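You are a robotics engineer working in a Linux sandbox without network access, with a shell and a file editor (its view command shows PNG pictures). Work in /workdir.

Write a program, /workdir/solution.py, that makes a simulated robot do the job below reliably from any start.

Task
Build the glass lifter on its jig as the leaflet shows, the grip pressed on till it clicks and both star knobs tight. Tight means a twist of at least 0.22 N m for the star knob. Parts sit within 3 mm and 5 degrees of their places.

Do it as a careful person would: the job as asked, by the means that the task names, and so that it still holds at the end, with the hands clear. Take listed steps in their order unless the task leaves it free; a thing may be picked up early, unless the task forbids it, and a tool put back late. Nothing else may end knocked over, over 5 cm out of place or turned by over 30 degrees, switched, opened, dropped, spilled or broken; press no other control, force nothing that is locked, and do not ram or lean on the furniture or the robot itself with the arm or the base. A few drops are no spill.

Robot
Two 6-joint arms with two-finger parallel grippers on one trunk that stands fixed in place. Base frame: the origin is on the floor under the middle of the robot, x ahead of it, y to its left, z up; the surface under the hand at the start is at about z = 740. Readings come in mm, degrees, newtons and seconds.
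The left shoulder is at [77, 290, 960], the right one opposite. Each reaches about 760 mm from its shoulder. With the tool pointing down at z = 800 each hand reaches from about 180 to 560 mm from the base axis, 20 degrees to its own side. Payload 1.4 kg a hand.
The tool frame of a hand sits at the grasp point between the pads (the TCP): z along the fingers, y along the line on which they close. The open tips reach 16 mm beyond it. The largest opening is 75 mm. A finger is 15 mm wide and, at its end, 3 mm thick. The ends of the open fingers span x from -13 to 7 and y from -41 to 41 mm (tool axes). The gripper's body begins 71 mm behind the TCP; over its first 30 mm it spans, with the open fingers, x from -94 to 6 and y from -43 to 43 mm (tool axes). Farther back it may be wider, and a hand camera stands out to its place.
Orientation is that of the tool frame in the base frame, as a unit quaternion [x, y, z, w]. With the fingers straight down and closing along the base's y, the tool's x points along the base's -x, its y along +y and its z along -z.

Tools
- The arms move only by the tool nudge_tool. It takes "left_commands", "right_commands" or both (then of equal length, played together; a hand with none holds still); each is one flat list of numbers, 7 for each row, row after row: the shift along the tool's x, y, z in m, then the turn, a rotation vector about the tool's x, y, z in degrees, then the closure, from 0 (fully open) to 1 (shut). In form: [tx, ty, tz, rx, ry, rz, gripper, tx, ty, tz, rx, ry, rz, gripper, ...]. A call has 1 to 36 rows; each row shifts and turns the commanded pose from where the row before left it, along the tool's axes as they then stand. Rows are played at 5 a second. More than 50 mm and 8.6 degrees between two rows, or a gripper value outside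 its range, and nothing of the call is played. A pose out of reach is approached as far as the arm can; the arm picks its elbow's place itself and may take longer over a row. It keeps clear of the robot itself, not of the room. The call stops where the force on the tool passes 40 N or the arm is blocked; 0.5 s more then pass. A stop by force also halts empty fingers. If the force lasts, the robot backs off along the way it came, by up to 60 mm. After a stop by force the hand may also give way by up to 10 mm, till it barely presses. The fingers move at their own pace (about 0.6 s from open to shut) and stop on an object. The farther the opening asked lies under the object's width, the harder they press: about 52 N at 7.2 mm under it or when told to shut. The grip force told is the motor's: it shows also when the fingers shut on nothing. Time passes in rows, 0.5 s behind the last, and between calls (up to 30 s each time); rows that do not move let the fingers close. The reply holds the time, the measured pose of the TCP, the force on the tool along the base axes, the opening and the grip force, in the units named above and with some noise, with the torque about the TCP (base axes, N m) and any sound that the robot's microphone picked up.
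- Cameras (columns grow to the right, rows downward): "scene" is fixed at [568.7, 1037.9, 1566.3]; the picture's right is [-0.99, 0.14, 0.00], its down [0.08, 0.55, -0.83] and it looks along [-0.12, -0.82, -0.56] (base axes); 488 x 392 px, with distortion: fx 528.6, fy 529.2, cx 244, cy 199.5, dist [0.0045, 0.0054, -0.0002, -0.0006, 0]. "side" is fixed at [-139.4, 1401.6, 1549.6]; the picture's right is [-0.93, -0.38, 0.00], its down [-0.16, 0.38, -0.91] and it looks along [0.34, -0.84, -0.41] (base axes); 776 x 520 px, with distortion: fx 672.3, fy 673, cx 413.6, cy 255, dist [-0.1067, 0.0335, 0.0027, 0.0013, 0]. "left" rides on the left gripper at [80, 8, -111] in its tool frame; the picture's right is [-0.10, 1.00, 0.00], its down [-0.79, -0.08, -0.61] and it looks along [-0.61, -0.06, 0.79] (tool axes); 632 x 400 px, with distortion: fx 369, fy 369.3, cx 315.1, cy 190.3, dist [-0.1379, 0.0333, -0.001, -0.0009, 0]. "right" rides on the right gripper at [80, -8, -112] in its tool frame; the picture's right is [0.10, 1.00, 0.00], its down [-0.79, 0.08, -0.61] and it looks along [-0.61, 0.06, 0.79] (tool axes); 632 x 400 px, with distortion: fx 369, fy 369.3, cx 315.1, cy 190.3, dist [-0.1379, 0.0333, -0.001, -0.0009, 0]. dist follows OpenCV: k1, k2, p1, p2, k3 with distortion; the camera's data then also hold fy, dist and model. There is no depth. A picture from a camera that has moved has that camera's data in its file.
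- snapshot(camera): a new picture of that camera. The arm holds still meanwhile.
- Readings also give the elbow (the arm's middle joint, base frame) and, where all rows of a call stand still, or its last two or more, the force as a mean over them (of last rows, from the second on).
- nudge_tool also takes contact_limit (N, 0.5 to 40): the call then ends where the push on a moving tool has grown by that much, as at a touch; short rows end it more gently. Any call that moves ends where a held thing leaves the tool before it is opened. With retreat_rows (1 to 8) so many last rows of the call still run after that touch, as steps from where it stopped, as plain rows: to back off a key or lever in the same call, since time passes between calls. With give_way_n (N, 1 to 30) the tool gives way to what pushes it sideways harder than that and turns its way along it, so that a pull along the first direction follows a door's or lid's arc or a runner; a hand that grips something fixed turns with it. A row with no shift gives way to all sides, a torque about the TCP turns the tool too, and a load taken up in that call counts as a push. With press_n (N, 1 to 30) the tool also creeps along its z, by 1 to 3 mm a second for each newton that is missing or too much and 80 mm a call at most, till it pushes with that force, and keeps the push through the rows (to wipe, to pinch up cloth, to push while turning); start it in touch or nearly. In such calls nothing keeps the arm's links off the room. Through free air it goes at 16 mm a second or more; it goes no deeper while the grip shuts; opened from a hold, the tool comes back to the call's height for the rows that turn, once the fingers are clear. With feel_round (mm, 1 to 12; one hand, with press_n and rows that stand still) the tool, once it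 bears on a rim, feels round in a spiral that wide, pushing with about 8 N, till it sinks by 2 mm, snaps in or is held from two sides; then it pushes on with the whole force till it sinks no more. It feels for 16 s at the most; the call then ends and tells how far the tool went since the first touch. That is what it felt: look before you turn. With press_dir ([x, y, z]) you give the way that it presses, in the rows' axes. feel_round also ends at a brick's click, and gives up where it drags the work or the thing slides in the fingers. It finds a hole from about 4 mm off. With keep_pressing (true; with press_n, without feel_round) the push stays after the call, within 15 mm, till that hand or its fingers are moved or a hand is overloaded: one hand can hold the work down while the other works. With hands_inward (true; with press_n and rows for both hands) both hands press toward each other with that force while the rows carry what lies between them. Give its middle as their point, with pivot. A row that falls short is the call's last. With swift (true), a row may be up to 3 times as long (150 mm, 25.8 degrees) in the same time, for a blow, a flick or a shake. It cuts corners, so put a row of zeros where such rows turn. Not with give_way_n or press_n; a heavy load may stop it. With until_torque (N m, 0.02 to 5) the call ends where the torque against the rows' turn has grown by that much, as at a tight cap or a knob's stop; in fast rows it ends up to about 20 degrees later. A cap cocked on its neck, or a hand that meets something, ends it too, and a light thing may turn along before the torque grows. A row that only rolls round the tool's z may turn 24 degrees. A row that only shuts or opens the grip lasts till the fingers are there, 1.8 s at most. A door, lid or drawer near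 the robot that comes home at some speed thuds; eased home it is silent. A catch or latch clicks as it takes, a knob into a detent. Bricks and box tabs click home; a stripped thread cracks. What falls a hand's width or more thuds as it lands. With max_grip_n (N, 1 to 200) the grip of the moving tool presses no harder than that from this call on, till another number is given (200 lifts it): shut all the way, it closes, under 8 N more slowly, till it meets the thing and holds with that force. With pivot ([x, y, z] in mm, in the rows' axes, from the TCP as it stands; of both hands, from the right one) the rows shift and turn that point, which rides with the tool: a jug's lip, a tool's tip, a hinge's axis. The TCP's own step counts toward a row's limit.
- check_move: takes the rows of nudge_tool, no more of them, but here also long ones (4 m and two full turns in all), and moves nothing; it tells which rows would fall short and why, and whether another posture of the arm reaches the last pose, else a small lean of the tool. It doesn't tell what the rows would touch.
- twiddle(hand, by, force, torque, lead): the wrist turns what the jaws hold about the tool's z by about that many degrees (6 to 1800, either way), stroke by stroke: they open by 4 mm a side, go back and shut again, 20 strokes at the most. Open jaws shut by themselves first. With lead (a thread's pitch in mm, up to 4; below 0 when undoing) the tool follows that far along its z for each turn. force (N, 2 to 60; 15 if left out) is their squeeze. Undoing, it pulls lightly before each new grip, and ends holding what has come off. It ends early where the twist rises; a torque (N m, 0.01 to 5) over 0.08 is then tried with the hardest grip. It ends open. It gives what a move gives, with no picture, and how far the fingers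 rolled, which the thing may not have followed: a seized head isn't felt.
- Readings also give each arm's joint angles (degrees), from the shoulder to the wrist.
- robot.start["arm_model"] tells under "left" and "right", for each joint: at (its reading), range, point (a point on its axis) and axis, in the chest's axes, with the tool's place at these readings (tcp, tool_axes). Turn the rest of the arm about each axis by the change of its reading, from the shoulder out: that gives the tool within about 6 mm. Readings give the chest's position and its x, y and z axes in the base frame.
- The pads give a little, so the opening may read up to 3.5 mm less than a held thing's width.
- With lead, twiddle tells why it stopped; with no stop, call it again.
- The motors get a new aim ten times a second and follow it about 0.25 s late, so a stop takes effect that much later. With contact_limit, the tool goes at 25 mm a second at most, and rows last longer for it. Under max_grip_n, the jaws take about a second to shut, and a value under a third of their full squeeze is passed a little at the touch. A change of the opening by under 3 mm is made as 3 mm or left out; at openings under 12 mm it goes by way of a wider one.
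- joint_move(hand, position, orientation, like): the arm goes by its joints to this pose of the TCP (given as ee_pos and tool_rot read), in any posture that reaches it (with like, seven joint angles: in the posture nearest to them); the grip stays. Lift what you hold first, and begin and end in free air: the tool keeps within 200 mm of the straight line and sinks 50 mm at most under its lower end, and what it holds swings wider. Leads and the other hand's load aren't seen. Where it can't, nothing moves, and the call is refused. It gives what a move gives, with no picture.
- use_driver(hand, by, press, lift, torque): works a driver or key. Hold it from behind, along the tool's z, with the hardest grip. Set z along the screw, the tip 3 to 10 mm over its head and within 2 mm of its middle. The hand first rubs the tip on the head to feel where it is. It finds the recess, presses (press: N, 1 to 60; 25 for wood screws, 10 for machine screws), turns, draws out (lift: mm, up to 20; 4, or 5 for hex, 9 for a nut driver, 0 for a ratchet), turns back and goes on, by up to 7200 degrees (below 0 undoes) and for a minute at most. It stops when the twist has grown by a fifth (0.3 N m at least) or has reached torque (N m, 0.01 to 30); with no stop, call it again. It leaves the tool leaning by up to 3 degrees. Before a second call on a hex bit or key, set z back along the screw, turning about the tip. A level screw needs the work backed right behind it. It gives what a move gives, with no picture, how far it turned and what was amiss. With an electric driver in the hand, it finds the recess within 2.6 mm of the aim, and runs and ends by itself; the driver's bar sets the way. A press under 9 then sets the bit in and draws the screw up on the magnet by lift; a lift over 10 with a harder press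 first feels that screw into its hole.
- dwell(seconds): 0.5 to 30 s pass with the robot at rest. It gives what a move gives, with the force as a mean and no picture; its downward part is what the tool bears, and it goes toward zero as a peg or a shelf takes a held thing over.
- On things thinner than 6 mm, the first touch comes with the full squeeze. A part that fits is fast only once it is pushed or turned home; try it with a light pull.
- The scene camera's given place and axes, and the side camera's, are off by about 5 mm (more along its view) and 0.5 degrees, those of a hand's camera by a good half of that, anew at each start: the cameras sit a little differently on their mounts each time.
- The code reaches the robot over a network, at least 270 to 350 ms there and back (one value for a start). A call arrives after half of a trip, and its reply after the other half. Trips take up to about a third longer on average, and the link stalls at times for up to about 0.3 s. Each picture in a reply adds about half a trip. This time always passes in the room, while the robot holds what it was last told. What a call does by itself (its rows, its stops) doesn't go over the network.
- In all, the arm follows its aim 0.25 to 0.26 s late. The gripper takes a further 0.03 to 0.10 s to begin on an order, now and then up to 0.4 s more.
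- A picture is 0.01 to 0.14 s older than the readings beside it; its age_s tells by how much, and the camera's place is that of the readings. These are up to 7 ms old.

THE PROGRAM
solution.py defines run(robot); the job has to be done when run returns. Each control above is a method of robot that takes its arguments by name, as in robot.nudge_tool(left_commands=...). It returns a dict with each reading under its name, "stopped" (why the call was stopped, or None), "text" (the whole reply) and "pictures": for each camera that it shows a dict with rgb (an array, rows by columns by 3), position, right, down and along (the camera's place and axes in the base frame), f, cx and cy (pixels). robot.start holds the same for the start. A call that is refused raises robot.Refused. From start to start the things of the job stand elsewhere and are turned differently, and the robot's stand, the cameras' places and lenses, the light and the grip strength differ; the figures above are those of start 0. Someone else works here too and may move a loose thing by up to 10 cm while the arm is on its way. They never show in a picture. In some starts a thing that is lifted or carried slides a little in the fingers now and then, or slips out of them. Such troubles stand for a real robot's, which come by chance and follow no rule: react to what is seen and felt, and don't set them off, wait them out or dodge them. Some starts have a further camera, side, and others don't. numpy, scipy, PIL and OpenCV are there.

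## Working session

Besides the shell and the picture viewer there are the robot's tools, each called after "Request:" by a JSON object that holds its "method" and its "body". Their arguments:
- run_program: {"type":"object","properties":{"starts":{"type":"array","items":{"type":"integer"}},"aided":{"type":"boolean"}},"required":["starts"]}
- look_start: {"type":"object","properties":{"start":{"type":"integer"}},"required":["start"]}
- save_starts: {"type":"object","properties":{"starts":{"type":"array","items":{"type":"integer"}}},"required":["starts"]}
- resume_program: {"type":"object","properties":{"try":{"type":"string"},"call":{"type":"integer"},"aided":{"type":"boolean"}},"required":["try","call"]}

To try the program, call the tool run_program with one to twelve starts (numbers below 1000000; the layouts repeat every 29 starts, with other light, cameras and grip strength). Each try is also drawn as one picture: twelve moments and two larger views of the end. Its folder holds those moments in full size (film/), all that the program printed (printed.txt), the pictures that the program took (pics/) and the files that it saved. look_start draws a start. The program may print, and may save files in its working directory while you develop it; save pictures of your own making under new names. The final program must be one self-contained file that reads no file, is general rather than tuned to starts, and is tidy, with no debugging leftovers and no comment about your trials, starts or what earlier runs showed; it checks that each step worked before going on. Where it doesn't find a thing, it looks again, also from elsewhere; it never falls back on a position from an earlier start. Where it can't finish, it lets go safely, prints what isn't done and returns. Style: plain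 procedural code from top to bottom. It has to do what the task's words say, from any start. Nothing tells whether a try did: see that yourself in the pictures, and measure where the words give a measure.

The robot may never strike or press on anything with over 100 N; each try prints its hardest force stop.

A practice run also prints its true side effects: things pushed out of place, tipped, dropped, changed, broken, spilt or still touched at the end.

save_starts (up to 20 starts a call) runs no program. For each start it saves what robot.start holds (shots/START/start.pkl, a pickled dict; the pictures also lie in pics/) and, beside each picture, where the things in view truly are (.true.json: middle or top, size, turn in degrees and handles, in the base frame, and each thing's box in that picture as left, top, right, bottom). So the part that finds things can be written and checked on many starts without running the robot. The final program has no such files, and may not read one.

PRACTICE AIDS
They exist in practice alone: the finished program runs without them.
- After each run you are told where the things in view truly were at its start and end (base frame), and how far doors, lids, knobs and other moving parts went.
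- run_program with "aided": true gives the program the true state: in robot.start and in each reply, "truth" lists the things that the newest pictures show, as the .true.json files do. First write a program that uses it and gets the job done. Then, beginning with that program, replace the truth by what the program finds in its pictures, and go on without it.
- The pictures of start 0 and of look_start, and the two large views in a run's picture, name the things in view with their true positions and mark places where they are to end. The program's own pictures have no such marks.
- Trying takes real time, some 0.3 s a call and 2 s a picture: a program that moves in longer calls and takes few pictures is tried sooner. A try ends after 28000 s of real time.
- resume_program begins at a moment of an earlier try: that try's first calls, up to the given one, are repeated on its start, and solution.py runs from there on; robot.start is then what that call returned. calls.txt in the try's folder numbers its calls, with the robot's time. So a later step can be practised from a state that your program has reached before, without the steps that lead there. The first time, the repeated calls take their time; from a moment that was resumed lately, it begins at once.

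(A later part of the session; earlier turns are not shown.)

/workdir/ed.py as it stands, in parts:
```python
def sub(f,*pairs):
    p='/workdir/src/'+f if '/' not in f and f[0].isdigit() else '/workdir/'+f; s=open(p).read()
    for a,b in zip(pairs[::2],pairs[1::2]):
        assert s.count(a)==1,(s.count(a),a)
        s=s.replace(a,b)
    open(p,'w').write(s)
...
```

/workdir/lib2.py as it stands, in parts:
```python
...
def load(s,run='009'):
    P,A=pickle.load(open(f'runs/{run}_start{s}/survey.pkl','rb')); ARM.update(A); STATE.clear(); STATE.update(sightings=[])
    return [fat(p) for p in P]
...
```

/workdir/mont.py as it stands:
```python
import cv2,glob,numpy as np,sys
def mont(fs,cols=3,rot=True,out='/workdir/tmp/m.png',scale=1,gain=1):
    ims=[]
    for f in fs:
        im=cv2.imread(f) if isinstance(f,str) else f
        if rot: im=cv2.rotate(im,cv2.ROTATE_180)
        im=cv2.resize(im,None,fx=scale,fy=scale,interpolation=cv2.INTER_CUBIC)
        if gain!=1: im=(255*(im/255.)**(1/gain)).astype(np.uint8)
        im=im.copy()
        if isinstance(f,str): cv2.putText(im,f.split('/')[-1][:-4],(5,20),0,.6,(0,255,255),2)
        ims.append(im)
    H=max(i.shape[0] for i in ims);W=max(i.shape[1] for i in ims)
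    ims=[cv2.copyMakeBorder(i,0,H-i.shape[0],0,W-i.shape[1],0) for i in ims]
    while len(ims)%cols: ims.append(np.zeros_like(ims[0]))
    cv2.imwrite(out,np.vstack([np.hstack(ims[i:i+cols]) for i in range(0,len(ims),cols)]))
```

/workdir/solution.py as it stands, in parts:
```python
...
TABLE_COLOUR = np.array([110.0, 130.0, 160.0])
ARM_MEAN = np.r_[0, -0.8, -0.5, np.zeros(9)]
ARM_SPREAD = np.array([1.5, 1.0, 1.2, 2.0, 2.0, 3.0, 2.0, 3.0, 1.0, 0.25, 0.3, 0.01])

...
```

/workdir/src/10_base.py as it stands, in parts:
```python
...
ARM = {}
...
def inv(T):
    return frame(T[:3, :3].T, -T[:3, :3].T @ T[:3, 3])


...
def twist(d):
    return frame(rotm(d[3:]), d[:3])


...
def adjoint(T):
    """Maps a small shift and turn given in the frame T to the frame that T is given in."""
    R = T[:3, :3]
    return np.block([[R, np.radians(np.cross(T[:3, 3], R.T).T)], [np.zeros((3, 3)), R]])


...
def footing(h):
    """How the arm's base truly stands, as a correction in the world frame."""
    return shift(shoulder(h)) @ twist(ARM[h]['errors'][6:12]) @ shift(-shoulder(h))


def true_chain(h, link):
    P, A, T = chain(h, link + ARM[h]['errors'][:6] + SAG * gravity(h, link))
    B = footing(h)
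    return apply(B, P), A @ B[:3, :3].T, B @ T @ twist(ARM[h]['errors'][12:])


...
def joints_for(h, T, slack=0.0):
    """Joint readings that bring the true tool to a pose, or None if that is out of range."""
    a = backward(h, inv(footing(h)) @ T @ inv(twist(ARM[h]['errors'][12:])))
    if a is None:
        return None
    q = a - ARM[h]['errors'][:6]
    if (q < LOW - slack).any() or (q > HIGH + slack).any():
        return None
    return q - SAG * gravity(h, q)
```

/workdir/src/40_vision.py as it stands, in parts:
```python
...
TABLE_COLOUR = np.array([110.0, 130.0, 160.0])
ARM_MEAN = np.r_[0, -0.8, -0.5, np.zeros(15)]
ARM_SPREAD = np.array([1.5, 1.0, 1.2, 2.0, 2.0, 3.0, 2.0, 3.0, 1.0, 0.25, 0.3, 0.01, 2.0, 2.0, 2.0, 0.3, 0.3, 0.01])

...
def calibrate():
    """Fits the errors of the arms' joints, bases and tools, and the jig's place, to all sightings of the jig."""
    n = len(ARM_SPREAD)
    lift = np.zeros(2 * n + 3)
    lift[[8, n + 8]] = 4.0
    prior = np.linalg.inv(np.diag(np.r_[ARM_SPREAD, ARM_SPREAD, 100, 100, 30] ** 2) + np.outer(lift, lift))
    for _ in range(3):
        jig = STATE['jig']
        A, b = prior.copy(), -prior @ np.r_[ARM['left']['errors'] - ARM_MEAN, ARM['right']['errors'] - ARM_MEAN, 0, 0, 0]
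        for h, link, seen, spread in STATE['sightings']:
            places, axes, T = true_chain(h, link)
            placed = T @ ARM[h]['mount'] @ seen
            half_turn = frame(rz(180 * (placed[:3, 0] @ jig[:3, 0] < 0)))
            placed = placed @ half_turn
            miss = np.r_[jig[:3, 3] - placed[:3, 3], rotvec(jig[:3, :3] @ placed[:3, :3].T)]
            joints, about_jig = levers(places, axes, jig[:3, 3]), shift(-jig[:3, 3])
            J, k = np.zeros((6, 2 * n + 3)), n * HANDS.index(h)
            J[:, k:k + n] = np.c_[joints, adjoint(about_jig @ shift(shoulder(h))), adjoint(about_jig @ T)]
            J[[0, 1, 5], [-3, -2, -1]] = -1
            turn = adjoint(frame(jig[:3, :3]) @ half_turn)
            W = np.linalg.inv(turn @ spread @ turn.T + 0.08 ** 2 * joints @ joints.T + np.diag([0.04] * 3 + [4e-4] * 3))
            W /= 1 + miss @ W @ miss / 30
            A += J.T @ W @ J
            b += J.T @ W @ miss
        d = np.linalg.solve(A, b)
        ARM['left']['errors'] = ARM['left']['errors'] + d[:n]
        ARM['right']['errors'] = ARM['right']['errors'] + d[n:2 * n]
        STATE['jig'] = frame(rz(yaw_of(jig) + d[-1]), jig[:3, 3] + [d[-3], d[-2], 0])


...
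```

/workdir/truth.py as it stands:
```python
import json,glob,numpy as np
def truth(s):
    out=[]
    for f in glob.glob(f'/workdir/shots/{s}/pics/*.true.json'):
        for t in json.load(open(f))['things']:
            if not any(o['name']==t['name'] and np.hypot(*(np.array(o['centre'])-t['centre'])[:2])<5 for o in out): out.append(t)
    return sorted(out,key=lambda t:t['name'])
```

```bash
cd /workdir && cat src/50_find.py src/60_plan.py
```

```text
# ------------------------------------------------------------------ finding the parts

CELL = 2.0
CORNER = np.array([130.0, -780.0])
GRID = CORNER + CELL * np.stack(np.meshgrid(np.arange(390), np.arange(690), indexing='ij'), -1)
HUES = dict(table=(0, 0), grey=(0.37, 0.16), wood=(0.92, 0.54), yellow=(1.44, 1.05), red=(1.68, 0.33))
# colour, height of the face that shows it, width of the clear margin around the part, turns to try
LOOKS = dict(jig=('warm', 0, 20, range(0, 180, 6)), body=('warm', 15, 14, range(0, 180, 6)),
             pad=('grey', 5, 12, [0]), spring=('grey', 7, 10, [0]), grip=('dark', 8, 10, range(0, 180, 10)),
             knob=('red', 14, 10, [0]))
TURNS = dict(pad=np.arange(0, 360, 4), knob=np.arange(-24, 25, 4))
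COUNT = dict(pad=2, spring=2, body=1, grip=1, knob=2)


def colours(p):
    """How much each pixel looks like each material, from 0 to 1."""
    if 'colours' not in p:
        light = np.log((cv2.GaussianBlur(p['image'], (0, 0), 0.9) + 6) / TABLE_COLOUR).astype(np.float32)
        u, v = light[..., 0] - light[..., 2], light[..., 1] - light[..., 2]
        nearest = np.argmin([(u - a) ** 2 + 2 * (v - b) ** 2 for a, b in HUES.values()], 0)
        maps = {name: (nearest == k).astype(np.float32) for k, name in enumerate(HUES)}
        maps['grey'] = np.clip((u - 0.08) / 0.16, 0, 1) * (nearest < 2)
        maps['dark'] = maps['grey'] * np.clip(1 - 3 * light.mean(2), 0, 1)
        maps['warm'] = maps['wood'] + maps['yellow']
        maps['white'] = ((nearest == 1) & (light.mean(2) > 0)).astype(np.float32)
        p['colours'] = maps
    return p['colours']


def from_above(p, places, height, images, mask=None, farthest=620.0):
    """Lays images onto level places at a height. Gives them, and which places the picture shows."""
    X = apply(inv(camera_pose(p)), np.dstack([places, np.full(places.shape[:2], height)]))
    u = project(p, X)
    seen = in_view(p, X, u, p['mask'] if mask is None else mask) & (np.linalg.norm(X, axis=2) < farthest)
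    return [sample(image, u) for image in images], seen.astype(np.float32)


def footprint(kind, T, size, corner):
    """The cells that a part covers."""
    cells = np.zeros(size, np.uint8)
    for corners in SHAPE[kind]['corners']:
        hull = cv2.convexHull(((apply(T, corners)[:, 1::-1] - corner[::-1]) / CELL * 16).round().astype(np.int32))
        cv2.fillConvexPoly(cells, hull, 1, shift=4)
    return cells


def grown(cells, mm):
    n = 2 * int(round(mm / CELL)) + 1
    return cv2.dilate(cells, cv2.getStructuringElement(cv2.MORPH_ELLIPSE, (n, n)))


def candidates(p, kind, floor, near=None, radius=0.0, most=4):
    """Places where the colours suggest a part, best first."""
    colour, height, margin, turns = LOOKS[kind]
    half = int((max(np.linalg.norm(c[:, :2], axis=1).max() for c in SHAPE[kind]['corners']) + margin + 6) / CELL)
    stride = 3 if half > 60 else 1
    half -= half % stride
    places = GRID[::stride, ::stride]
    if near is not None:
        span = np.arange(-(radius + half * CELL), radius + half * CELL, stride * CELL)
        places = near[:2] + np.dstack(np.meshgrid(span, span, indexing='ij'))
    (own, table), seen = from_above(p, places, floor + height, [colours(p)[colour], colours(p)['table']])
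    matches = []
    for turn in turns:
        inside = footprint(kind, frame(rz(turn)), (2 * half + 1,) * 2, -half * CELL * np.ones(2))
        around = grown(inside, margin + 4) - grown(inside, 4)
        terms = (2 * own - 1, inside[::stride, ::stride]), (0.5 * table - 1.5 * own, around[::stride, ::stride])
        matches.append(sum(cv2.filter2D(a * seen, -1, k / np.float32(k.sum()), borderType=0) for a, k in terms))
    best, match, found = np.argmax(matches, 0), np.max(matches, 0), []
    if near is not None:
        match[np.linalg.norm(places - near[:2], axis=2) > radius] = 0
    while len(found) < most and match.max() > 0.4:
        cell = np.unravel_index(match.argmax(), match.shape)
        found.append((frame(rz(turns[best[cell]]), [*places[cell], floor]), match[cell]))
        match[np.linalg.norm(places - places[cell], axis=2) < CELL * half] = 0
    return found


def match_part(p, kind, T, level=(1.5, 0.7), search=8.0, turns=(), mask=None, blockers=()):
    """Fits a part that rests near a pose. level: how well its height and lean are known. Adds the world pose."""
    camera, shape = camera_pose(p), SHAPE[kind]
    expected = inv(camera) @ T
    sigma = [2 * search, 2 * search, level[0], level[1], level[1], 0.01 if kind == 'spring' else 15]
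    radius = np.clip(search * p['f'] / max(expected[2, 3], 80), 4, 60)
    swings = (-5, -2.5, 0, 2.5, 5) if kind in ('body', 'grip') and search > 5 else (0,)
    start = max((slide(p, expected @ frame(rz(a)), shape, radius, max(1.0, radius / 12), mask, blockers)
                 for a in swings), key=lambda tried: tried[1])[0]
    ray = start[:3, 3]
    start[:3, 3] = ray * (expected[:3, 2] @ expected[:3, 3]) / (expected[:3, 2] @ ray)
    m = fit(p, expected, shape, sigma, start, (9, 5, 3) if kind in ('jig', 'body') else (5, 3), mask, blockers)
    if len(turns):
        start = spin(p, m['T'], shape, turns, mask, blockers)
        m = fit(p, start, shape, sigma, None, (3,), mask, blockers)
    m = fit(p, frame(expected[:3, :3] @ rz(yaw_of(inv(expected) @ m['T'])), expected[:3, 3]), shape, sigma, m['T'],
            (2.5,), mask, blockers)
    return dict(m, kind=kind, pose=camera @ m['T'])


def find(p, kind, near=None, radius=0.0, floor=TABLE):
    """The parts of a kind that a picture shows, best first."""
    found = [dict(match_part(p, kind, T, turns=TURNS.get(kind, ())), colour=colour)
             for T, colour in candidates(p, kind, floor, near, radius)]
    return sorted(found, key=lambda m: -m['score'])


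def find_jig(pictures):
    """Finds the jig in the pictures and calibrates the arms on it."""
    for p in pictures:
        for T, _ in candidates(p, 'jig', JIG_TOP, most=1):
            m = match_part(p, 'jig', T, (20, 4), 20)
            log('jig', p['hand'], m['pose'][:3, 3], m['score'], m['count'], m['share'])  #D
            if m['share'] > 0.6 and record_sighting(p, m) and 'jig' not in STATE:
                STATE['jig'] = frame(rz(yaw_of(m['pose']) % 180), [*m['pose'][:2, 3], JIG_TOP])
    if 'jig' not in STATE:
        return False
    for level, search in (((8, 2), 20), ((3, 1), 6)):
        calibrate()
        STATE['sightings'] = []
        for p in pictures:
            record_sighting(p, match_part(p, 'jig', STATE['jig'], level, search))
    calibrate()
    return True


def evidence(m):
    """How surely a match is the part: above 0.3 is good."""
    return max(0.0, m['score'] - 0.45) / 0.45 * m['colour'] * min(1.0, m['share'] + 0.1)


def take_stock(pictures, kind):
    """The loose parts of a kind that the pictures agree on, surest first."""
    groups = []
    for m in sorted((m for p in pictures for m in find(p, kind)), key=evidence, reverse=True):
        group = next((g for g in groups if apart(g[0]['pose'], m['pose']) < 18), None)
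        if group is not None:
            group.append(m)
        elif evidence(m) > 0.3:
            groups.append([m])
    groups.sort(key=lambda g: -sum(map(evidence, g)))
    log('stock', kind, [(g[0]['pose'][:2, 3].round(), round(sum(map(evidence, g)), 1)) for g in groups])  #D
    return [dict(kind=kind, pose=agreed_pose(g)) for g in groups]


def agreed_pose(matches):
    """The level pose that most of the matches share."""
    period = SYMMETRY[matches[0]['kind']] or 360
    weights = np.array([evidence(m) * (m['count'] / m['T'][2, 3]) for m in matches])
    yaws = np.array([yaw_of(m['pose']) for m in matches])
    agree = np.abs(wrap(yaws[:, None] - yaws, period)) < 6
    place = weights @ np.array([m['pose'][:3, 3] for m in matches]) / weights.sum()
    return frame(rz(yaws[(agree @ weights + 0.01 * weights).argmax()]), place)


def map_room(pictures):
    """Maps the bare table, and how high whatever else stands on it may be. The leaflet leans back from its foot."""
    bare, shown, white = (np.zeros(GRID.shape[:2], np.float32) for _ in range(3))
    for p in pictures:
        (table, paper), seen = from_above(p, GRID, TABLE, [colours(p)['table'], colours(p)['white']], farthest=750)
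        bare, shown, white = bare + seen * table, shown + seen, white + seen * paper
    bare = cv2.morphologyEx((bare > 0.5).astype(np.uint8), cv2.MORPH_OPEN, np.ones((3, 3), np.uint8))
    for thing in [*STATE['things'], dict(kind='jig', pose=STATE['jig'])]:
        bare |= grown(footprint(thing['kind'], thing['pose'], bare.shape, CORNER), 22)
    blocked = ((1 - bare) * (shown > 0) * (GRID[..., 0] > STATE['jig'][0, 3] + 40)).astype(np.uint8)
    blocked = cv2.morphologyEx(blocked, cv2.MORPH_OPEN, np.ones((25, 25), np.uint8))
    paper = cv2.morphologyEx(blocked * (white > 0.4 * shown), cv2.MORPH_CLOSE, np.ones((41, 41), np.uint8))
    depth = np.cumsum(blocked, 0) * CELL
    leans = (paper * (depth < 40)).sum(0) > 10
    STATE['bare'] = bare
    heights = blocked * np.where(leans, np.minimum(10 + 1.45 * depth, 275), 275)
    STATE['room'] = TABLE + grown(heights.astype(np.float32), 10)


# ------------------------------------------------------------------ planning

ROUND = range(0, 360, 15)
# pinch: height of the pinched faces' middle; tips: lowest height of the finger tips; turns of the hand on the
# part; offsets along it; squeeze in N; slant: the pitch of the hand that costs one point
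GRASP = dict(pad=dict(pinch=17, tips=9, width=12.0, turns=(0, 90, 180, 270), offsets=(0,), squeeze=200, slant=22),
             spring=dict(pinch=7.5, tips=2.5, width=24.9, turns=ROUND, offsets=(0,), squeeze=20, slant=22),
             body=dict(pinch=39.6, tips=26, width=21.7, turns=(0, 180), offsets=(0, -20, 20), squeeze=200, slant=15),
             grip=dict(pinch=7.5, tips=2.5, width=29.0, turns=(0, 180), offsets=(0, -18, 18, -36), squeeze=30, slant=15),
             knob=dict(pinch=12.6, tips=4, width=41.0, turns=ROUND, offsets=(0,), squeeze=200, slant=15))
WEIGHT_OF = dict(pad=0.6, spring=0.0, body=2.0, grip=0.2, knob=0.2)
PITCHES = (0, 8, 16, 23, 29, 35, -10, -20, -30)
GAP = 16.0
SHELF = 140.0


def hand_points(h, width):
    """Points on the outside of the gripper, its camera and the wrist, in the tool frame."""
    z = np.array([16, 11, 6, 0, -7, -14, -24, -36, -51, -68])
    back, thick = np.interp(-z, [-16, 14, 51, 68], [-9, -28, -53, -80]), np.interp(-z, [-16, 14, 51], [2, 6.5, 23])
    fingers = [(x, f * (width / 2 + y), level) for level, b, t in zip(z, back, thick)
               for x in (7.5, b / 2 + 3.75, b) for y in (0, t) for f in (1, -1)]
    wide = max(43, width / 2 + 23)
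    body = itertools.product(np.linspace(-94, 7, 5), np.linspace(-wide, wide, 5), (-69, -101))
    camera = itertools.product((35, 64, 96), 8 * SIDE[h] + np.array([-18, 0, 18]), (-94, -130))
    wrist = [circle(45, level, -44, 8) for level in (-140, -190, -240)]
    return np.vstack([fingers, list(body), list(camera), *wrist])


def load_points(kind):
    return np.vstack([corners[::max(1, len(corners) // 40)] for corners in SHAPE[kind]['corners']])


def clearance(X, ignore=(), most=25.0):
    """The least distance of points from the room, the jig and the parts."""
    cells = np.clip(((X[:, :2] - CORNER) / CELL).round().astype(int), 0, np.array(GRID.shape[:2]) - 1)
    room = STATE['room'][cells[:, 0], cells[:, 1]]
    least = min(most, (X[:, 2] - room).min())
    for thing in [*STATE['things'], dict(kind='jig', pose=STATE['jig'])]:
        if any(thing is other for other in ignore):
            continue
        shape, Y = SHAPE[thing['kind']], apply(inv(thing['pose']), X)
        for corners, planes in zip(shape['corners'], shape['planes']):
            near = Y[((Y > corners.min(0) - least) & (Y < corners.max(0) + least)).all(1)]
            if len(near):
                least = min(least, (near @ planes[:, :3].T + planes[:, 3]).max(1).min())
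        if least < 0:
            break
    return least


def grasp_pose(kind, turn, pitch, offset):
    """The tool's pose on a part."""
    g = GRASP[kind]
    depth = (g['pinch'] - g['tips'] - 8 * abs(np.sin(np.radians(pitch)))) / np.cos(np.radians(pitch))
    return frame(rz(turn)) @ pointing([offset, 0, g['pinch']], 0, pitch) @ shift([1, 0, depth - 16])


def off_shelf(h, q):
    """How far the hand stays in front of the robot's own shelf."""
    corners = [(96, -20, -130), (96, 20, -130), (96, -20, -94), (96, 20, -94), (-94, -45, -70), (-94, 45, -70),
               (7, -60, -70), (7, 60, -70)]
    return apply(forward(h, q), corners)[:, 0].min() - SHELF


def strain(h, poses):
    """The cost of the worst of some tool poses: high near the joints' limits, infinite out of reach."""
    worst = 0.0
    for T in poses:
        q = joints_for(h, T)
        if q is None or off_shelf(h, q) < 0:
            return np.inf
        margin = np.minimum(q - LOW, HIGH - q) / [20, 20, 25, 8, 30, 20]
        worst = max(worst, 1.5 * (np.clip(1 - margin, 0, 1) ** 2).sum() + (q[5] / 170) ** 2 + (q[0] / 70) ** 2)
    return worst


def pose_cost(h, T, hover, width, ignore):
    """The cost of working at a tool pose that is reached from a hover pose."""
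    cost = strain(h, (T, hover))
    if cost < np.inf:
        points = hand_points(h, width)
        free = clearance(np.vstack([apply(between(T, hover, s), points) for s in (0, 0.2, 0.5, 1)]), ignore)
        aside = clearance(apply(shift([0, 0, 7]) @ T, points), ignore)
        cost += np.inf if free < 1 else max(0, 9 - aside) / 3
    return cost


def backed_off(T, mm):
    return T @ shift([0, 0, -mm])


def raised(T, mm):
    return shift([0, 0, mm]) @ T


def hold_costs(h, thing, pose, taking):
    """The cost of each way to hold a part at a pose, by turn, pitch and offset."""
    kind = thing['kind']
    g = GRASP[kind]
    costs = np.zeros((len(g['turns']), len(PITCHES), len(g['offsets'])))
    for index in np.ndindex(costs.shape):
        T = pose @ grasp_pose(kind, g['turns'][index[0]], PITCHES[index[1]], g['offsets'][index[2]])
        costs[index] = pose_cost(h, T, backed_off(T, 55) if taking else raised(T, 55), g['width'] + GAP, [thing])
    return costs


def best_move(thing, goal, exact, taking=None):
    """The cheapest way to move a part to a goal in one go: cost, hand and grasp. exact: the goal is on the jig."""
    kind, best = thing['kind'], (np.inf, None, None)
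    g = GRASP[kind]
    for h in HANDS:
        take = hold_costs(h, thing, thing['pose'], True) if taking is None else taking[h]
        if take.min() == np.inf:
            continue
        put = hold_costs(h, thing, goal, False)
        awkward = (np.array(PITCHES)[:, None] / (g['slant'] if exact else 30)) ** 2 + (np.array(g['offsets']) / 25) ** 2
        costs = take + awkward + (put if kind == 'pad' else put.min(0))
        turn, pitch, offset = np.unravel_index(costs.argmin(), costs.shape)
        if costs.min() < best[0]:
            best = costs.min(), h, grasp_pose(kind, g['turns'][turn], PITCHES[pitch], g['offsets'][offset])
    return best


def free_spots(thing, goal):
    """Places on the bare table where a part can be set down on its way to a goal, the handiest first."""
    free = STATE['bare'] * (STATE['room'] <= TABLE)
    for other in [*STATE['things'], dict(kind='jig', pose=STATE['jig'])]:
        if other is not thing:
            free = free * (1 - footprint(other['kind'], other['pose'], free.shape, CORNER))
    size = np.linalg.norm(load_points(thing['kind'])[:, :2], axis=1).max()
    width = cv2.distanceTransform(np.pad(free.astype(np.uint8), 1), cv2.DIST_L2, 5)[1:-1, 1:-1] * CELL
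    reach = [[np.linalg.norm(GRID - shoulder(h)[:2], axis=2) if np.linalg.norm(T[:2, 3] - shoulder(h)[:2]) < 680 else 9e3
              + 0 * width for h in HANDS] for T in (thing['pose'], goal)]
    cost = sum((np.abs(np.array(pair) - 390).min(0) / 90) ** 2 for pair in reach)
    cost = cost + np.linalg.norm(GRID - goal[:2, 3], axis=2) / 400 + np.clip(size + 50 - width, 0, None) / 20
    cost[(width < size + 14) | (GRID[..., 0] < 250)] = np.inf
    spots = []
    while len(spots) < 4 and cost.min() < np.inf:
        spots.append(GRID[np.unravel_index(cost.argmin(), cost.shape)])
        cost[np.linalg.norm(GRID - spots[-1], axis=2) < 70] = np.inf
    return spots


def plan_move(thing, goal):
    """Plans a part's way to the jig: cost, hand, grasp, and a pose on the table if it has to be regripped there."""
    taking = {h: hold_costs(h, thing, thing['pose'], True) for h in HANDS}
    best = (*best_move(thing, goal, True, taking), None)
    if best[0] > 4.5 and min(costs.min() for costs in taking.values()) < np.inf:
        turns = dict(pad=(0, 90, 180, 270), grip=(0, 45, 90, 135), body=(0,)).get(thing['kind'], (0,))
        for spot, turn in itertools.product(free_spots(thing, goal), turns):
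            stop = frame(goal[:3, :3] @ rz(turn), [*spot, TABLE])
            cost, h, grasp = best_move(thing, stop, False, taking)
            if cost + 2 < best[0]:
                start, thing['pose'] = thing['pose'], stop
                cost += 2 + best_move(thing, goal, True)[0]
                thing['pose'] = start
                best = min(best, (cost, h, grasp, stop), key=lambda plan: plan[0])
    return best


def route(h, goal, width):
    """A joint path to a tool pose that keeps the hand and its load clear, and as low as that allows."""
    arm = ARM[h]
    start, end = arm['q'], joints_for(h, goal, 4)
    if end is None:
        raise Failed('a pose is out of reach')
    points, ignore = np.vstack([hand_points(h, width), hand_points(h, arm['width'])]), []
    if arm['held']:
        points, ignore = np.vstack([points, apply(arm['in hand'], load_points(arm['held']['kind']))]), [arm['held']]
    tried = []
    for lift, tuck in itertools.product((0, 4, 8, 14, 22, 32), (0, 1)):
        up = np.array([0, -lift * (1 + tuck), lift * tuck * 1.2, lift * (1 - 0.2 * tuck), 0, 0])
        stops = [start, *(np.clip(q + up, np.minimum(LOW, q), np.maximum(HIGH, q)) for q in (start, end)), end]
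        legs = [np.linspace(a, b, 2 + int(np.abs(b - a).max() / 3))[1:] for a, b in zip(stops, stops[1:])]
        path = np.vstack(legs)
        free = [min(clearance(apply(true_chain(h, q)[2], points), ignore), off_shelf(h, q) + 16) for q in (start, *path)]
        tried.append((min(free) - min(16, free[0], free[-1]), path))
        if tried[-1][0] > -1.5:
            break
    spare, path = max(tried, key=lambda option: option[0])
    log(h, 'route', len(tried), spare)  #D
    if spare < -12:
        raise Failed('there is no clear way for the %s hand' % h)
    return path
```

```bash
cd /workdir && cat src/70_look.py src/80_handle.py src/90_run.py dev.py m_a.py build.py ed.py
```

```text
# ------------------------------------------------------------------ looking around

PARK = {h: pointing([240, 490 * SIDE[h], 950], 40 * SIDE[h]) for h in HANDS}
# place of the tool, its yaw and its pitch
SURVEY = dict(left=[((360, 270, 960), 85, 0), ((370, 430, 955), -90, 0), ((400, 260, 980), 5, 10),
                    ((370, 150, 955), -90, 0), ((400, 90, 950), -25, 12), ((380, 200, 950), -50, 0)],
              right=[((340, -380, 960), -85, 0), ((360, -510, 955), 72, 0), ((400, -360, 980), -10, 10),
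                     ((370, -230, 955), 90, 0), ((400, -170, 950), 25, 12), ((380, -280, 950), 50, 0)])


def travel(h, goal, width=None):
    """Takes a hand to a pose by a clear way; the other hand makes room first."""
    arm = ARM[h]
    if goal is not PARK[h]:
        park(OTHER[h])
    arm['parked'] = goal is PARK[h]
    width = arm['asked'] if width is None else width
    return follow(h, route(h, goal, width), 16 if arm['held'] else 28, width)


def park(h):
    if not ARM[h]['parked']:
        travel(h, PARK[h])


def first_look():
    """Looks over the table with both hands, high above everything on it."""
    pictures = [develop(h, STATE['robot'].start['pictures'][h]) for h in HANDS]
    for h in HANDS:
        follow(h, [joints_for(h, PARK[h], 8)], 28)
    for h in HANDS:
        for view in SURVEY[h]:
            follow(h, [joints_for(h, pointing(*view), 8)], 28, OPEN if view is SURVEY[h][-1] else 0.0)
            pictures.append(snapshot(h))
        follow(h, [joints_for(h, PARK[h], 8)], 28, 0.0)
        fit_mount(h, [p for p in pictures if p['hand'] == h])
        ARM[h].update(parked=True, lens=pictures[-2])
    return pictures


def shown_from(p, camera, places):
    X = apply(inv(camera), places)
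    return in_view(p, X, project(p, X), p['mask']) * np.clip((640 - np.linalg.norm(X, axis=1)) / 240, 0, 1)


def look_around(places, wanted, views):
    """Yields pictures, each from where a hand's camera shows most of the wanted places not shown before."""
    places, options = np.c_[places, np.full(len(places), TABLE)], []
    for h, bearing, reach, turn, pitch in itertools.product(HANDS, range(-60, 61, 15), (260, 340, 420),
                                                            range(-105, 106, 35), (0, 15)):
        T = pointing(shoulder(h) + rz(bearing) @ [reach, 0, -35], bearing + turn, pitch)
        if strain(h, [T]) < 3 and abs(T[1, 3]) < 560 and clearance(apply(T, hand_points(h, 0))) > 20:
            options.append((h, T, shown_from(ARM[h]['lens'], T @ ARM[h]['mount'], places)))
    for _ in range(views):
        h, T, shown = options.pop(int(np.argmax([option[2] @ wanted for option in options])))
        wanted = wanted * (1 - 0.85 * shown)
        travel(h, T, 0.0)
        yield snapshot(h)


def is_known(m, but=None):
    return any(t is not but and t['kind'] == m['kind'] and apart(t['pose'], m['pose']) < 18 for t in STATE['things'])


def on_jig(T):
    x, y, _ = np.abs(apply(inv(STATE['jig']), T[:3, 3]))
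    return x < 195 and y < 60


def spot(p, thing, near, radius):
    """The best match of a loose part in a picture, on the table or on the jig, or None."""
    found = [m for floor in (TABLE, JIG_TOP) for m in find(p, thing['kind'], near, radius, floor)
             if on_jig(m['pose']) == (floor == JIG_TOP) and evidence(m) > 0.3 and not is_known(m, thing)]
    return max(found, key=evidence, default=None)


def search(thing, likely):
    """Finds a part that is not where it was, looking first around some likely places."""
    places = GRID[5::10, 5::10].reshape(-1, 2)
    off = np.linalg.norm(places[:, None] - np.array(likely)[None, :, :2], axis=2).min(1)
    inside = (STATE['room'][5::10, 5::10].ravel() <= TABLE) & (places[:, 0] < 800) & (np.abs(places[:, 1] + 100) < 620)
    for p in look_around(places, inside * (0.004 + np.exp(-(off / 110) ** 4)), 12):
        m = spot(p, thing, None, 0.0)
        show('search', p, m)  #D
        if m is not None:
            thing['pose'] = m['pose']
            return
    raise Failed('a %s cannot be found' % thing['kind'])


def survey():
    """Finds the jig and the parts, calibrates the arms and maps the room."""
    pictures = first_look()
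    if not find_jig(pictures):
        raise Failed('the jig cannot be found')
    missing = []
    for kind, count in COUNT.items():
        found = take_stock(pictures, kind)[:count]
        STATE['things'] += found
        missing += [dict(kind=kind)] * (count - len(found))
    map_room(pictures)
    unseen = GRID[(STATE['bare'] == 0) & (GRID[..., 0] > STATE['jig'][0, 3] - 180)][::200]
    for thing in map(dict, missing):
        search(thing, unseen)
        STATE['things'].append(thing)


# ------------------------------------------------------------------ taking and setting down

TOP = dict(pad=STUD_TOP, spring=SPRING_TOP, body=SHOULDER_TOP, grip=GRIP_TOP, knob=KNOB_TOP)
# heights above a part's place on the jig: clear of what stands there, and just before the close fit begins
APPROACH = dict(pad=(30, 11), spring=(56, 27), body=(56, 24), grip=(32, 12), knob=(28, 5))


def nearest_turn(kind, T, like):
    """Of a part's equivalent poses, the one that is turned most like another pose."""
    turn = yaw_of(inv(T) @ like)
    return T @ frame(rz(turn - wrap(turn, SYMMETRY[kind]) if SYMMETRY[kind] else turn))


def neighbours(p, thing):
    """The other parts and their poses in a picture, for what they hide."""
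    camera = inv(camera_pose(p))
    return [(camera @ other['pose'], SHAPE[other['kind']]) for other in STATE['things']
            if other is not thing and apart(other['pose'], thing['pose']) < 280]


def recheck(p, thing):
    """Fits a loose part where it should lie, or else nearby. Gives the match or None."""
    kind = thing['kind']
    level = (2.0, 0.8) if lean_of(thing['pose']) < 2.5 else (3.0, 3.0)
    m = match_part(p, kind, thing['pose'], level, 9, TURNS.get(kind, ()), None, neighbours(p, thing))
    if m['score'] < 0.62 or m['count'] < 25:
        log('recheck failed', kind, m['score'], m['count'])  #D
        show('recheck', p, m)  #D
        m = spot(p, thing, thing['pose'][:3, 3], 130)
    return m


def take(h, thing, grasp):
    """Picks a part up. False if it lay elsewhere or did not come along; its pose is then up to date."""
    arm, kind = ARM[h], thing['kind']
    g = GRASP[kind]
    goal, planned = thing['pose'] @ grasp, thing['pose']
    low = max(24, TOP[kind] - g['tips'] + 8)
    for back in (low + 40, low):
        if back > low:
            travel(h, backed_off(goal, back), g['width'] + GAP)
        else:
            go_straight(h, backed_off(goal, back), 10)
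        p = snapshot(h)
        m = recheck(p, thing)
        show('take_' + kind, p, m)  #D
        if m is None:
            go_straight(h, backed_off(goal, low + 40), 10)
            search(thing, [planned[:3, 3]])
            return False
        thing['pose'] = nearest_turn(kind, m['pose'], planned)
        log(h, 'take', kind, untwist(inv(planned) @ thing['pose']), m['score'], m['count'])  #D
        grip_on = thing['pose'] @ frame(rz(yaw_of(inv(thing['pose']) @ planned))) if len(g['turns']) > 4 else thing['pose']
        goal = grip_on @ grasp
        if apart(goal, planned @ grasp) > 12 or abs(yaw_of(inv(planned) @ grip_on)) > 8 or straight(h, goal) is None:
            return False
    go_straight(h, goal, 5)
    settle(h, goal, [0, 0, 10], (1.0, 1.0, 2.0, 2.0), 5)
    before = tool_pose(h)
    width = set_fingers(h, 0.0, 7, max_grip_n=g['squeeze'])
    log(h, 'closed', width, 'error', untwist(inv(goal) @ before), 'after', untwist(inv(goal) @ tool_pose(h)))  #D
    if abs(width - g['width'] + 1) > 4.5:
        let_go(h, g['width'] + GAP, backed_off(goal, low + 40))
        return False
    in_hand = inv(before) @ thing['pose']
    in_hand[1, 3] -= apply(in_hand, [*grasp[:2, 3], g['pinch']])[1]
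    arm.update({'held': thing, 'in hand': in_hand, 'weight': WEIGHT_OF[kind], 'trail': [before[:3, 3]]})
    go_straight(h, raised(tool_pose(h), 28), 6)
    return check_hold(h, snapshot(h))


def let_go(h, width, away):
    """Opens the fingers and leaves straight."""
    ARM[h].update(held=None, weight=0.0)
    play(h, [neutral(h, ARM[h]['q'])] * 5, [width] * 5, max_grip_n=200)
    for share in (1, 0.7, 0.4):
        goal = between(tool_pose(h), away, share)
        if straight(h, goal) is not None:
            return go_straight(h, goal, 7)


def fit_held(h, p):
    """Fits the held part in the hand's own picture. It can slide along the pads and swing between them."""
    arm = ARM[h]
    kind, in_hand = arm['held']['kind'], arm['in hand']
    shape, expected = SHAPE[kind], inv(arm['mount']) @ in_hand
    loose = np.diag(np.square([4, 1, 4, 2, 6, 3]))
    to_part = adjoint(inv(in_hand) @ shift([0, 0, 10]))
    prior = np.linalg.inv(to_part @ loose @ to_part.T)
    if kind == 'spring':
        prior[5, 5] += 1e4
    m = fit(p, expected, shape, prior, None, (9, 5, 3, 2.5))
    for swing in (0, -8, 8, -16, 16):
        if m['score'] > 0.8:
            break
        start = inv(arm['mount']) @ frame(ry(swing), [0, 0, 10]) @ shift([0, 0, -10]) @ in_hand
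        start = slide(p, start, shape, 36, 3)[0]
        if kind == 'knob':
            start = spin(p, start, shape, TURNS[kind])
        m = max(m, fit(p, start, shape, prior, None, (9, 5, 3, 2.5)), key=lambda tried: tried['score'])
    return m


def check_hold(h, p):
    """Measures how the part sits in the hand. If it is gone, finds it again and gives False."""
    arm = ARM[h]
    thing = arm['held']
    arm['trail'].append(tool_pose(h)[:3, 3])
    if arm['width'] > GRASP[thing['kind']]['width'] - 6.5:
        m = fit_held(h, p)
        log(h, 'held', thing['kind'], arm['width'], untwist(arm['mount'] @ m['T'] @ inv(arm['in hand'])), m['score'], m['count'])  #D
        STATE['last held'] = m  #D
        show('held', p, m)  #D
        if m['score'] > 0.5:
            arm['in hand'] = arm['mount'] @ m['T']
        return True
    say('lost', thing['kind'], arm['width'])  #D
    trail = arm['trail']
    let_go(h, arm['width'] + 10, raised(tool_pose(h), 30))
    search(thing, np.linspace(trail[-2], trail[-1], 8))
    return False


def assembly():
    """The jig and what is mounted on it, as one shape in the jig's frame."""
    parts = [moved(t['mounted'], SHAPE[t['kind']]) for t in STATE['things'] if 'mounted' in t]
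    return join(SHAPE['jig'], *parts)


def locate_jig(h, p):
    """The jig's pose as this hand sees it from here."""
    arm = ARM[h]
    camera = camera_pose(p)
    blockers = [(inv(arm['mount']) @ arm['in hand'], SHAPE[arm['held']['kind']])] if arm['held'] else []
    m = fit(p, inv(camera) @ STATE['jig'], assembly(), [3, 3, 1.5, 0.5, 0.5, 0.7], None, (12, 6, 3, 2.5), None, blockers)
    log(h, 'jig', untwist(inv(STATE['jig']) @ camera @ m['T']), m['score'], m['count'])  #D
    show('jig', p, m, STATE.get('last held') if arm['held'] else None)  #D
    return camera @ m['T'] if m['score'] > 0.5 and m['count'] > 40 else STATE['jig']


def best_turn(h, goal, clear):
    """The turn of the held part, among those that fit its place, at which the hand sets it down most easily."""
    arm = ARM[h]
    thing = arm['held']
    g = GRASP[thing['kind']]
    turns = [frame(rz(a)) for a in (g['turns'] if thing['kind'] != 'pad' else (0,))]
    poses = [goal @ turn @ inv(arm['in hand']) for turn in turns]
    costs = [pose_cost(h, T, raised(T, clear), g['width'] + 10, [thing]) for T in poses]
    log(h, 'best turn', min(costs))  #D
    return turns[int(np.argmin(costs))]


def push(h, force, rows=4):
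    """Bears on what the tool touches with a force in N, given in the world's axes."""
    arm = ARM[h]
    aim = neutral(h, arm['q']) + give(h, arm['q'], np.asarray(force, float))
    return play(h, [arm['aim'] + s * (aim - arm['aim']) for s in np.minimum(np.arange(1, rows + 3) / rows, 1)])


def bring(h, place):
    """Brings the held part to just above a place on the jig. Gives the tool's pose for that place, or None."""
    arm = ARM[h]
    thing = arm['held']
    clear, entry = APPROACH[thing['kind']]
    place = place @ best_turn(h, STATE['jig'] @ place, clear)
    goal = STATE['jig'] @ place @ inv(arm['in hand'])
    travel(h, raised(goal, clear))
    for height in (entry + 3, entry, None):
        p = snapshot(h)
        if not check_hold(h, p):
            return None
        goal, last = locate_jig(h, p) @ place @ inv(arm['in hand']), goal
        log(h, 'bring', height, 'goal moved', untwist(inv(last) @ goal))  #D
        if height == entry + 3:
            go_straight(h, raised(goal, clear), 4)
            go_straight(h, raised(goal, height), 5)
        elif height:
            settle(h, raised(goal, height), arm['in hand'][:3, 3], (0.4, 2.5, 1.0, 0.8))
    log(h, 'ready', error_of(h, raised(goal, entry), arm['in hand'][:3, 3]))  #D
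    return goal


def begin(robot):
    """Sets up the state from the first readings."""
    STATE.clear()
    STATE.update(robot=robot, sightings=[], things=[])
    for h in HANDS:
        raw = robot.start['pictures'][h]
        tool = frame(Rotation.from_quat(robot.start[h + '_tool_rot']).as_matrix(), robot.start[h + '_ee_pos'])
        axes = Rotation.from_matrix(np.array([raw['right'], raw['down'], raw['along']]).T).as_matrix()
        mount = inv(tool) @ frame(axes, raw['position'])
        ARM[h] = {'errors': ARM_MEAN, 'mount': mount, 'stated mount': mount, 'asked': OPEN, 'weight': 0.0,
                  'drag': np.array([BIAS - FRICTION, BIAS + FRICTION]), 'breakaway': np.array([BREAKAWAY] * 2),
                  'held': None, 'parked': False}
    note(robot.start)
    for h in HANDS:
        anchor(h)


import pickle,time,traceback,copy
np.set_printoptions(precision=2,suppress=True,linewidth=200)
LOGF=[]
def log(*a):
    s='%3d %6.1f '%(len(getattr(STATE.get('robot'),'calls',[])),STATE['reply']['time'] if 'reply' in STATE else 0)+' '.join(str(round(float(x),2)) if isinstance(x,(float,np.floating)) else str(x) for x in a)
    if not LOGF: LOGF.append(open('log.txt','w'))
    LOGF[0].write(s+'\n'); LOGF[0].flush()
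def say(*a):
    log('##',*a); print(*[round(float(x),2) if isinstance(x,(float,np.floating)) else x for x in a])
class Logged:
    def __init__(s,robot): s._r=robot; s.start=robot.start; s.Refused=robot.Refused; s.calls=[]; s.t0=time.time()
    def __getattr__(s,n):
        f=getattr(s._r,n)
        def call(**k):
            r=f(**k); s.calls.append((n,k,{a:b for a,b in dict(r).items() if a!='pictures'},{h:ARM[h].get('aim') for h in ARM}))
            extra=[l for l in r['text'].split('\n') if not l.startswith(('left','right','time','chest','picture','taken'))]
            if extra and n!='snapshot': log('   reply',n,extra)
            return r
        return call
    def save(s): pickle.dump(s.calls,open('calls.pkl','wb')); pickle.dump(KEPT,open('kept.pkl','wb'))
def draw(p,fits,scale=1.5):
    im=cv2.resize(np.clip(p['image'],0,255).astype(np.uint8)[...,::-1],None,fx=scale,fy=scale,interpolation=cv2.INTER_CUBIC)
    for m in fits:
        if m and m.get('count'):
            for a,g in zip(project(p,apply(m['T'],m['edges'][:,:3])),m['good']): cv2.circle(im,tuple(np.round(((a+.5)*scale-.5)*16).astype(int).tolist()),12,(0,255,0) if g else (255,0,255),-1,cv2.LINE_AA,4)
    return im
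def show(name,p,*fits):
    cv2.imwrite('v%03d_%s.jpg'%(len(getattr(STATE.get('robot'),'calls',[])),name),cv2.rotate(draw(p,fits),cv2.ROTATE_180),[1,92])
def slim(p): return dict(p,image=np.clip(p['image']*.8,0,255).round().astype(np.uint8))
def fat(p): return dict(p,image=p['image'].astype(np.float32)/.8)
def checkpoint(name):
    S={k:v for k,v in STATE.items() if k not in('robot','reply')}
    A={h:dict(ARM[h],lens={k:(v if k!='image' else None) for k,v in ARM[h]['lens'].items() if k!='colours'}) for h in ARM}
    pickle.dump((S,A),open('cp_%s.pkl'%name,'wb')); log('checkpoint',name)
def restore(robot,path):
    S,A=pickle.load(open(path,'rb')); STATE.clear(); STATE.update(S,robot=robot); ARM.update(A); STATE['reply']=dict(time=0)
def torques(h):
    r=STATE['reply']; P,A,T=chain(h,ARM[h]['q'])
    return np.cross(A,T[:3,3]-P)@np.array(r[h+'_force'])/1000+A@np.array(r[h+'_ft_torque'])
KEPT=[]
_show=show
def show(name,p,*fits):
    _show(name,p,*fits)
    KEPT.append(dict(name=name,call=len(getattr(STATE.get('robot'),'calls',[])),p=slim({k:v for k,v in p.items() if k!='colours'}),T=[m and m['T'] for m in fits],arm=copy.deepcopy({k:v for k,v in ARM[p['hand']].items() if k!='lens'}),things=copy.deepcopy(STATE.get('things')),jig=STATE.get('jig')))
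def put(h,place):
    arm=ARM[h]; thing=arm['held']; kind=thing['kind']; g=GRASP[kind]
    goal=bring(h,place)
    if goal is None: return False
    pt=arm['in hand'][:3,3]
    go_straight(h,goal,2.5); log('down',error_of(h,goal,pt))
    for f in (4,8):
        push(h,[0,0,-f]); log('push',f,error_of(h,goal,pt),STATE['reply'][h+'_force'],'aim-q',arm['aim']-arm['q'],'tau',torques(h))
    push(h,[0,0,0],2)
    thing['pose']=tool_pose(h)@arm['in hand']
    let_go(h,g['width']+10,raised(goal,TOP[kind]+15 if kind!='spring' else 60))
    p=snapshot(h); J=locate_jig(h,p)
    m=match_part(p,kind,thing['pose'],(3,2),5,(),None,neighbours(p,thing)); show('placed',p,m)
    M=inv(J)@m['pose']; thing['mounted']=frame(rz(yaw_of(M)),[*M[:2,3],place[2,3] if kind!='body' else M[2,3]]); thing['pose']=STATE['jig']@thing['mounted']
    say(kind,'placed',untwist(inv(place)@nearest_turn(kind,M,place)),m['score'])
    return True
def seat(kind,e):
    z=dict(pad=0,spring=6,body=8,grip=48,knob=42)[kind]
    return frame(rz(90-90*e),[0 if kind in('body','grip') else e*SEAT,0,z])
def run(robot):
    robot=Logged(robot); begin(robot)
    try:
        survey(); checkpoint('survey')
        for kind in ('pad','spring','body'):
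            loose=sorted([t for t in STATE['things'] if t['kind']==kind],key=lambda t:-t['pose'][1,3])
            for t,e in zip(loose,(1,-1)):
                for attempt in range(4):
                    c,h,g,stop=plan_move(t,STATE['jig']@seat(kind,e)); log('plan',kind,c,h,stop is not None)
                    if take(h,t,g) and put(h,seat(kind,e)): break
            checkpoint(kind)
    except Exception: say(traceback.format_exc()[-700:])
    robot.save()
import sys,glob,re
main=sys.argv[1] if len(sys.argv)>1 else None
src=''.join(open(f).read() for f in sorted(glob.glob('/workdir/src/*.py')))
if main=='final':
    src=''.join(l for l in src.splitlines(True) if not l.rstrip().endswith('#D')).rstrip()+'\n'
else:
    src+='\n'+open('/workdir/dev.py').read()
    if main: src+='\n'+open(main).read()
open('/workdir/solution.py','w').write(src); compile(src,'solution.py','exec')
def sub(f,*pairs):
    p='/workdir/src/'+f if '/' not in f and f[0].isdigit() else '/workdir/'+f; s=open(p).read()
    for a,b in zip(pairs[::2],pairs[1::2]):
        assert s.count(a)==1,(s.count(a),a)
        s=s.replace(a,b)
    open(p,'w').write(s)
def cut(f,a,b,new):
    p='/workdir/src/'+f; s=open(p).read(); i=s.index(a); j=s.index(b,i) if b else len(s)
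    open(p,'w').write(s[:i]+new+s[j:])
```

View /workdir/start0/pics/000_side.png

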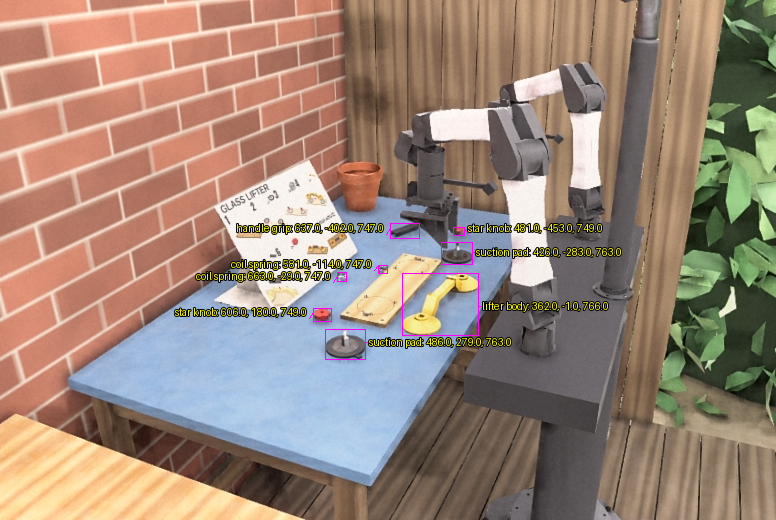

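```bash
cd /workdir && cat lib.py lib2.py mv.py && ls runs runs/012_start9 | head -80 && cat runs/012_start9/printed.txt && ls shots
```

```text
import glob as _g
for _f in sorted(_g.glob('/workdir/src/*.py'))+['/workdir/dev.py']: exec(compile(open(_f).read(),_f,'exec'))
import sys; sys.path.insert(0,'/workdir')
from mont import mont
from plot import plot,grid
exec(open('lib.py').read())
from truth import truth
import os
LOGF.append(open('tmp/log.txt','w'))
def load(s,run='009'):
    P,A=pickle.load(open(f'runs/{run}_start{s}/survey.pkl','rb')); ARM.update(A); STATE.clear(); STATE.update(sightings=[])
    return [fat(p) for p in P]
NAME=dict(pad='suction pad',spring='coil spring',body='lifter body',grip='handle grip',knob='star knob')
def tparts(s,kind):
    out=[]
    for t in truth(s%29):
        if t['name']==NAME[kind]:
            c=np.array(t['centre'][:2]); 
            if kind=='pad': c=c-6.5*rz(t['yaw'])[:2,0]
            out.append((c,t['yaw']))
    return out
def loadcal(s):
    P,A,S=pickle.load(open(f'tmp/cal{s}.pkl','rb')); ARM.update(A); STATE.clear(); STATE.update(S); return [fat(p) for p in P]
import sys,glob
from mont import mont
run=sys.argv[1]; fs=[f for n in sys.argv[4:] for f in sorted(glob.glob(f'runs/{run}/v{n}*.jpg'))]
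mont(fs,int(sys.argv[2]),False,scale=float(sys.argv[3]),gain=1.25)
runs:
002_start1
003_start1
004_start0
004_start3
004_start7
005_start0
005_start10
005_start3
005_start7
006_start0
006_start1
006_start10
006_start12
006_start15
006_start5
007_start16
008_start16
008_start18
008_start2
008_start9
009_start0
009_start1
009_start12
009_start14
009_start16
009_start17
009_start18
009_start2
009_start3
009_start6
009_start7
009_start9
010_start1
010_start9
011_start1
011_start9
012_start1
012_start9

runs/012_start9:
calls.pkl
calls.txt
cp_body.pkl
cp_pad.pkl
cp_spring.pkl
cp_survey.pkl
film
film.png
kept.pkl
log.txt
pics
printed.txt
solution.py
v032_take_pad.jpg
v034_take_pad.jpg
v039_held.jpg
v042_held.jpg
v042_jig.jpg
v045_held.jpg
v045_jig.jpg
v056_held.jpg
v056_jig.jpg
v063_jig.jpg
v063_placed.jpg
v066_take_pad.jpg
v068_take_pad.jpg
v076_held.jpg
v078_held.jpg
v078_jig.jpg
v081_held.jpg
v081_jig.jpg
v092_held.jpg
v092_jig.jpg
v099_jig.jpg
v099_placed.jpg
v102_take_spring.jpg
v104_recheck.jpg
v104_take_spring.jpg
v107_search.jpg
pad placed [ 0.34  0.28  1.72  0.62  0.08 -0.2 ] 0.9
pad placed [ 0.81 -1.01  1.37  0.04 -0.14 -0.05] 0.87
spring placed [ 5.91 -1.8   7.28  0.15 -1.84 -0.  ] 0.43
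body placed [-0.89  0.35 -1.17 -0.09 -0.14 -0.23] 0.84
0
1
10
11
12
13
14
15
16
17
18
19
2
3
4
5
6
7
8
9
```

```bash
cd /workdir && cat > /tmp/e.py <<'E'
import sys; sys.path.insert(0,'/workdir')
from ed import *
sub('10_base.py',"twist(ARM[h]['errors'][6:12])","twist(ARM[h]['errors'][6:])","B @ T @ twist(ARM[h]['errors'][12:])","B @ T","inv(footing(h)) @ T @ inv(twist(ARM[h]['errors'][12:]))","inv(footing(h)) @ T")
sub('40_vision.py',"np.zeros(15)]","np.zeros(9)]","0.25, 0.3, 0.01, 2.0, 2.0, 2.0, 0.3, 0.3, 0.01])","0.25, 0.3, 0.01])",
 "joints, bases and tools, and","joints and bases, and",", adjoint(about_jig @ T)]","]")
E
python /tmp/e.py && cat > t19.py <<'E'
exec(open('lib2.py').read())
for run in ('012_start9','012_start1'):
    K=pickle.load(open(f'runs/{run}/kept.pkl','rb'))
    print(run,[(k['call'],k['name']) for k in K])
E
python t19.py; python mv.py 012_start9 3 0.55 102 104_re 13 14 15 
```

```text
012_start9 [(32, 'take_pad'), (34, 'take_pad'), (39, 'held'), (42, 'held'), (42, 'jig'), (45, 'held'), (45, 'jig'), (56, 'held'), (56, 'jig'), (63, 'jig'), (63, 'placed'), (66, 'take_pad'), (68, 'take_pad'), (76, 'held'), (78, 'held'), (78, 'jig'), (81, 'held'), (81, 'jig'), (92, 'held'), (92, 'jig'), (99, 'jig'), (99, 'placed'), (102, 'take_spring'), (104, 'recheck'), (104, 'take_spring'), (107, 'search'), (109, 'take_spring'), (111, 'recheck'), (111, 'take_spring'), (114, 'search'), (116, 'take_spring'), (118, 'recheck'), (118, 'take_spring'), (121, 'search'), (123, 'take_spring'), (125, 'recheck'), (125, 'take_spring'), (128, 'search'), (131, 'take_spring'), (133, 'take_spring'), (137, 'held'), (140, 'held'), (140, 'jig'), (143, 'held'), (143, 'jig'), (154, 'held'), (154, 'jig'), (161, 'jig'), (161, 'placed'), (163, 'take_body'), (165, 'take_body'), (170, 'held'),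 (172, 'held'), (172, 'jig'), (175, 'held'), (175, 'jig'), (180, 'held'), (180, 'jig'), (187, 'jig'), (187, 'placed')]
012_start1 [(32, 'take_pad'), (34, 'take_pad'), (39, 'held'), (41, 'held'), (41, 'jig'), (44, 'held'), (44, 'jig'), (55, 'held'), (55, 'jig'), (62, 'jig'), (62, 'placed'), (65, 'take_pad'), (67, 'take_pad'), (71, 'held'), (73, 'held'), (73, 'jig'), (76, 'held'), (76, 'jig'), (87, 'held'), (87, 'jig'), (94, 'jig'), (94, 'placed'), (97, 'take_spring'), (99, 'take_spring'), (108, 'held'), (110, 'held'), (110, 'jig')]
```

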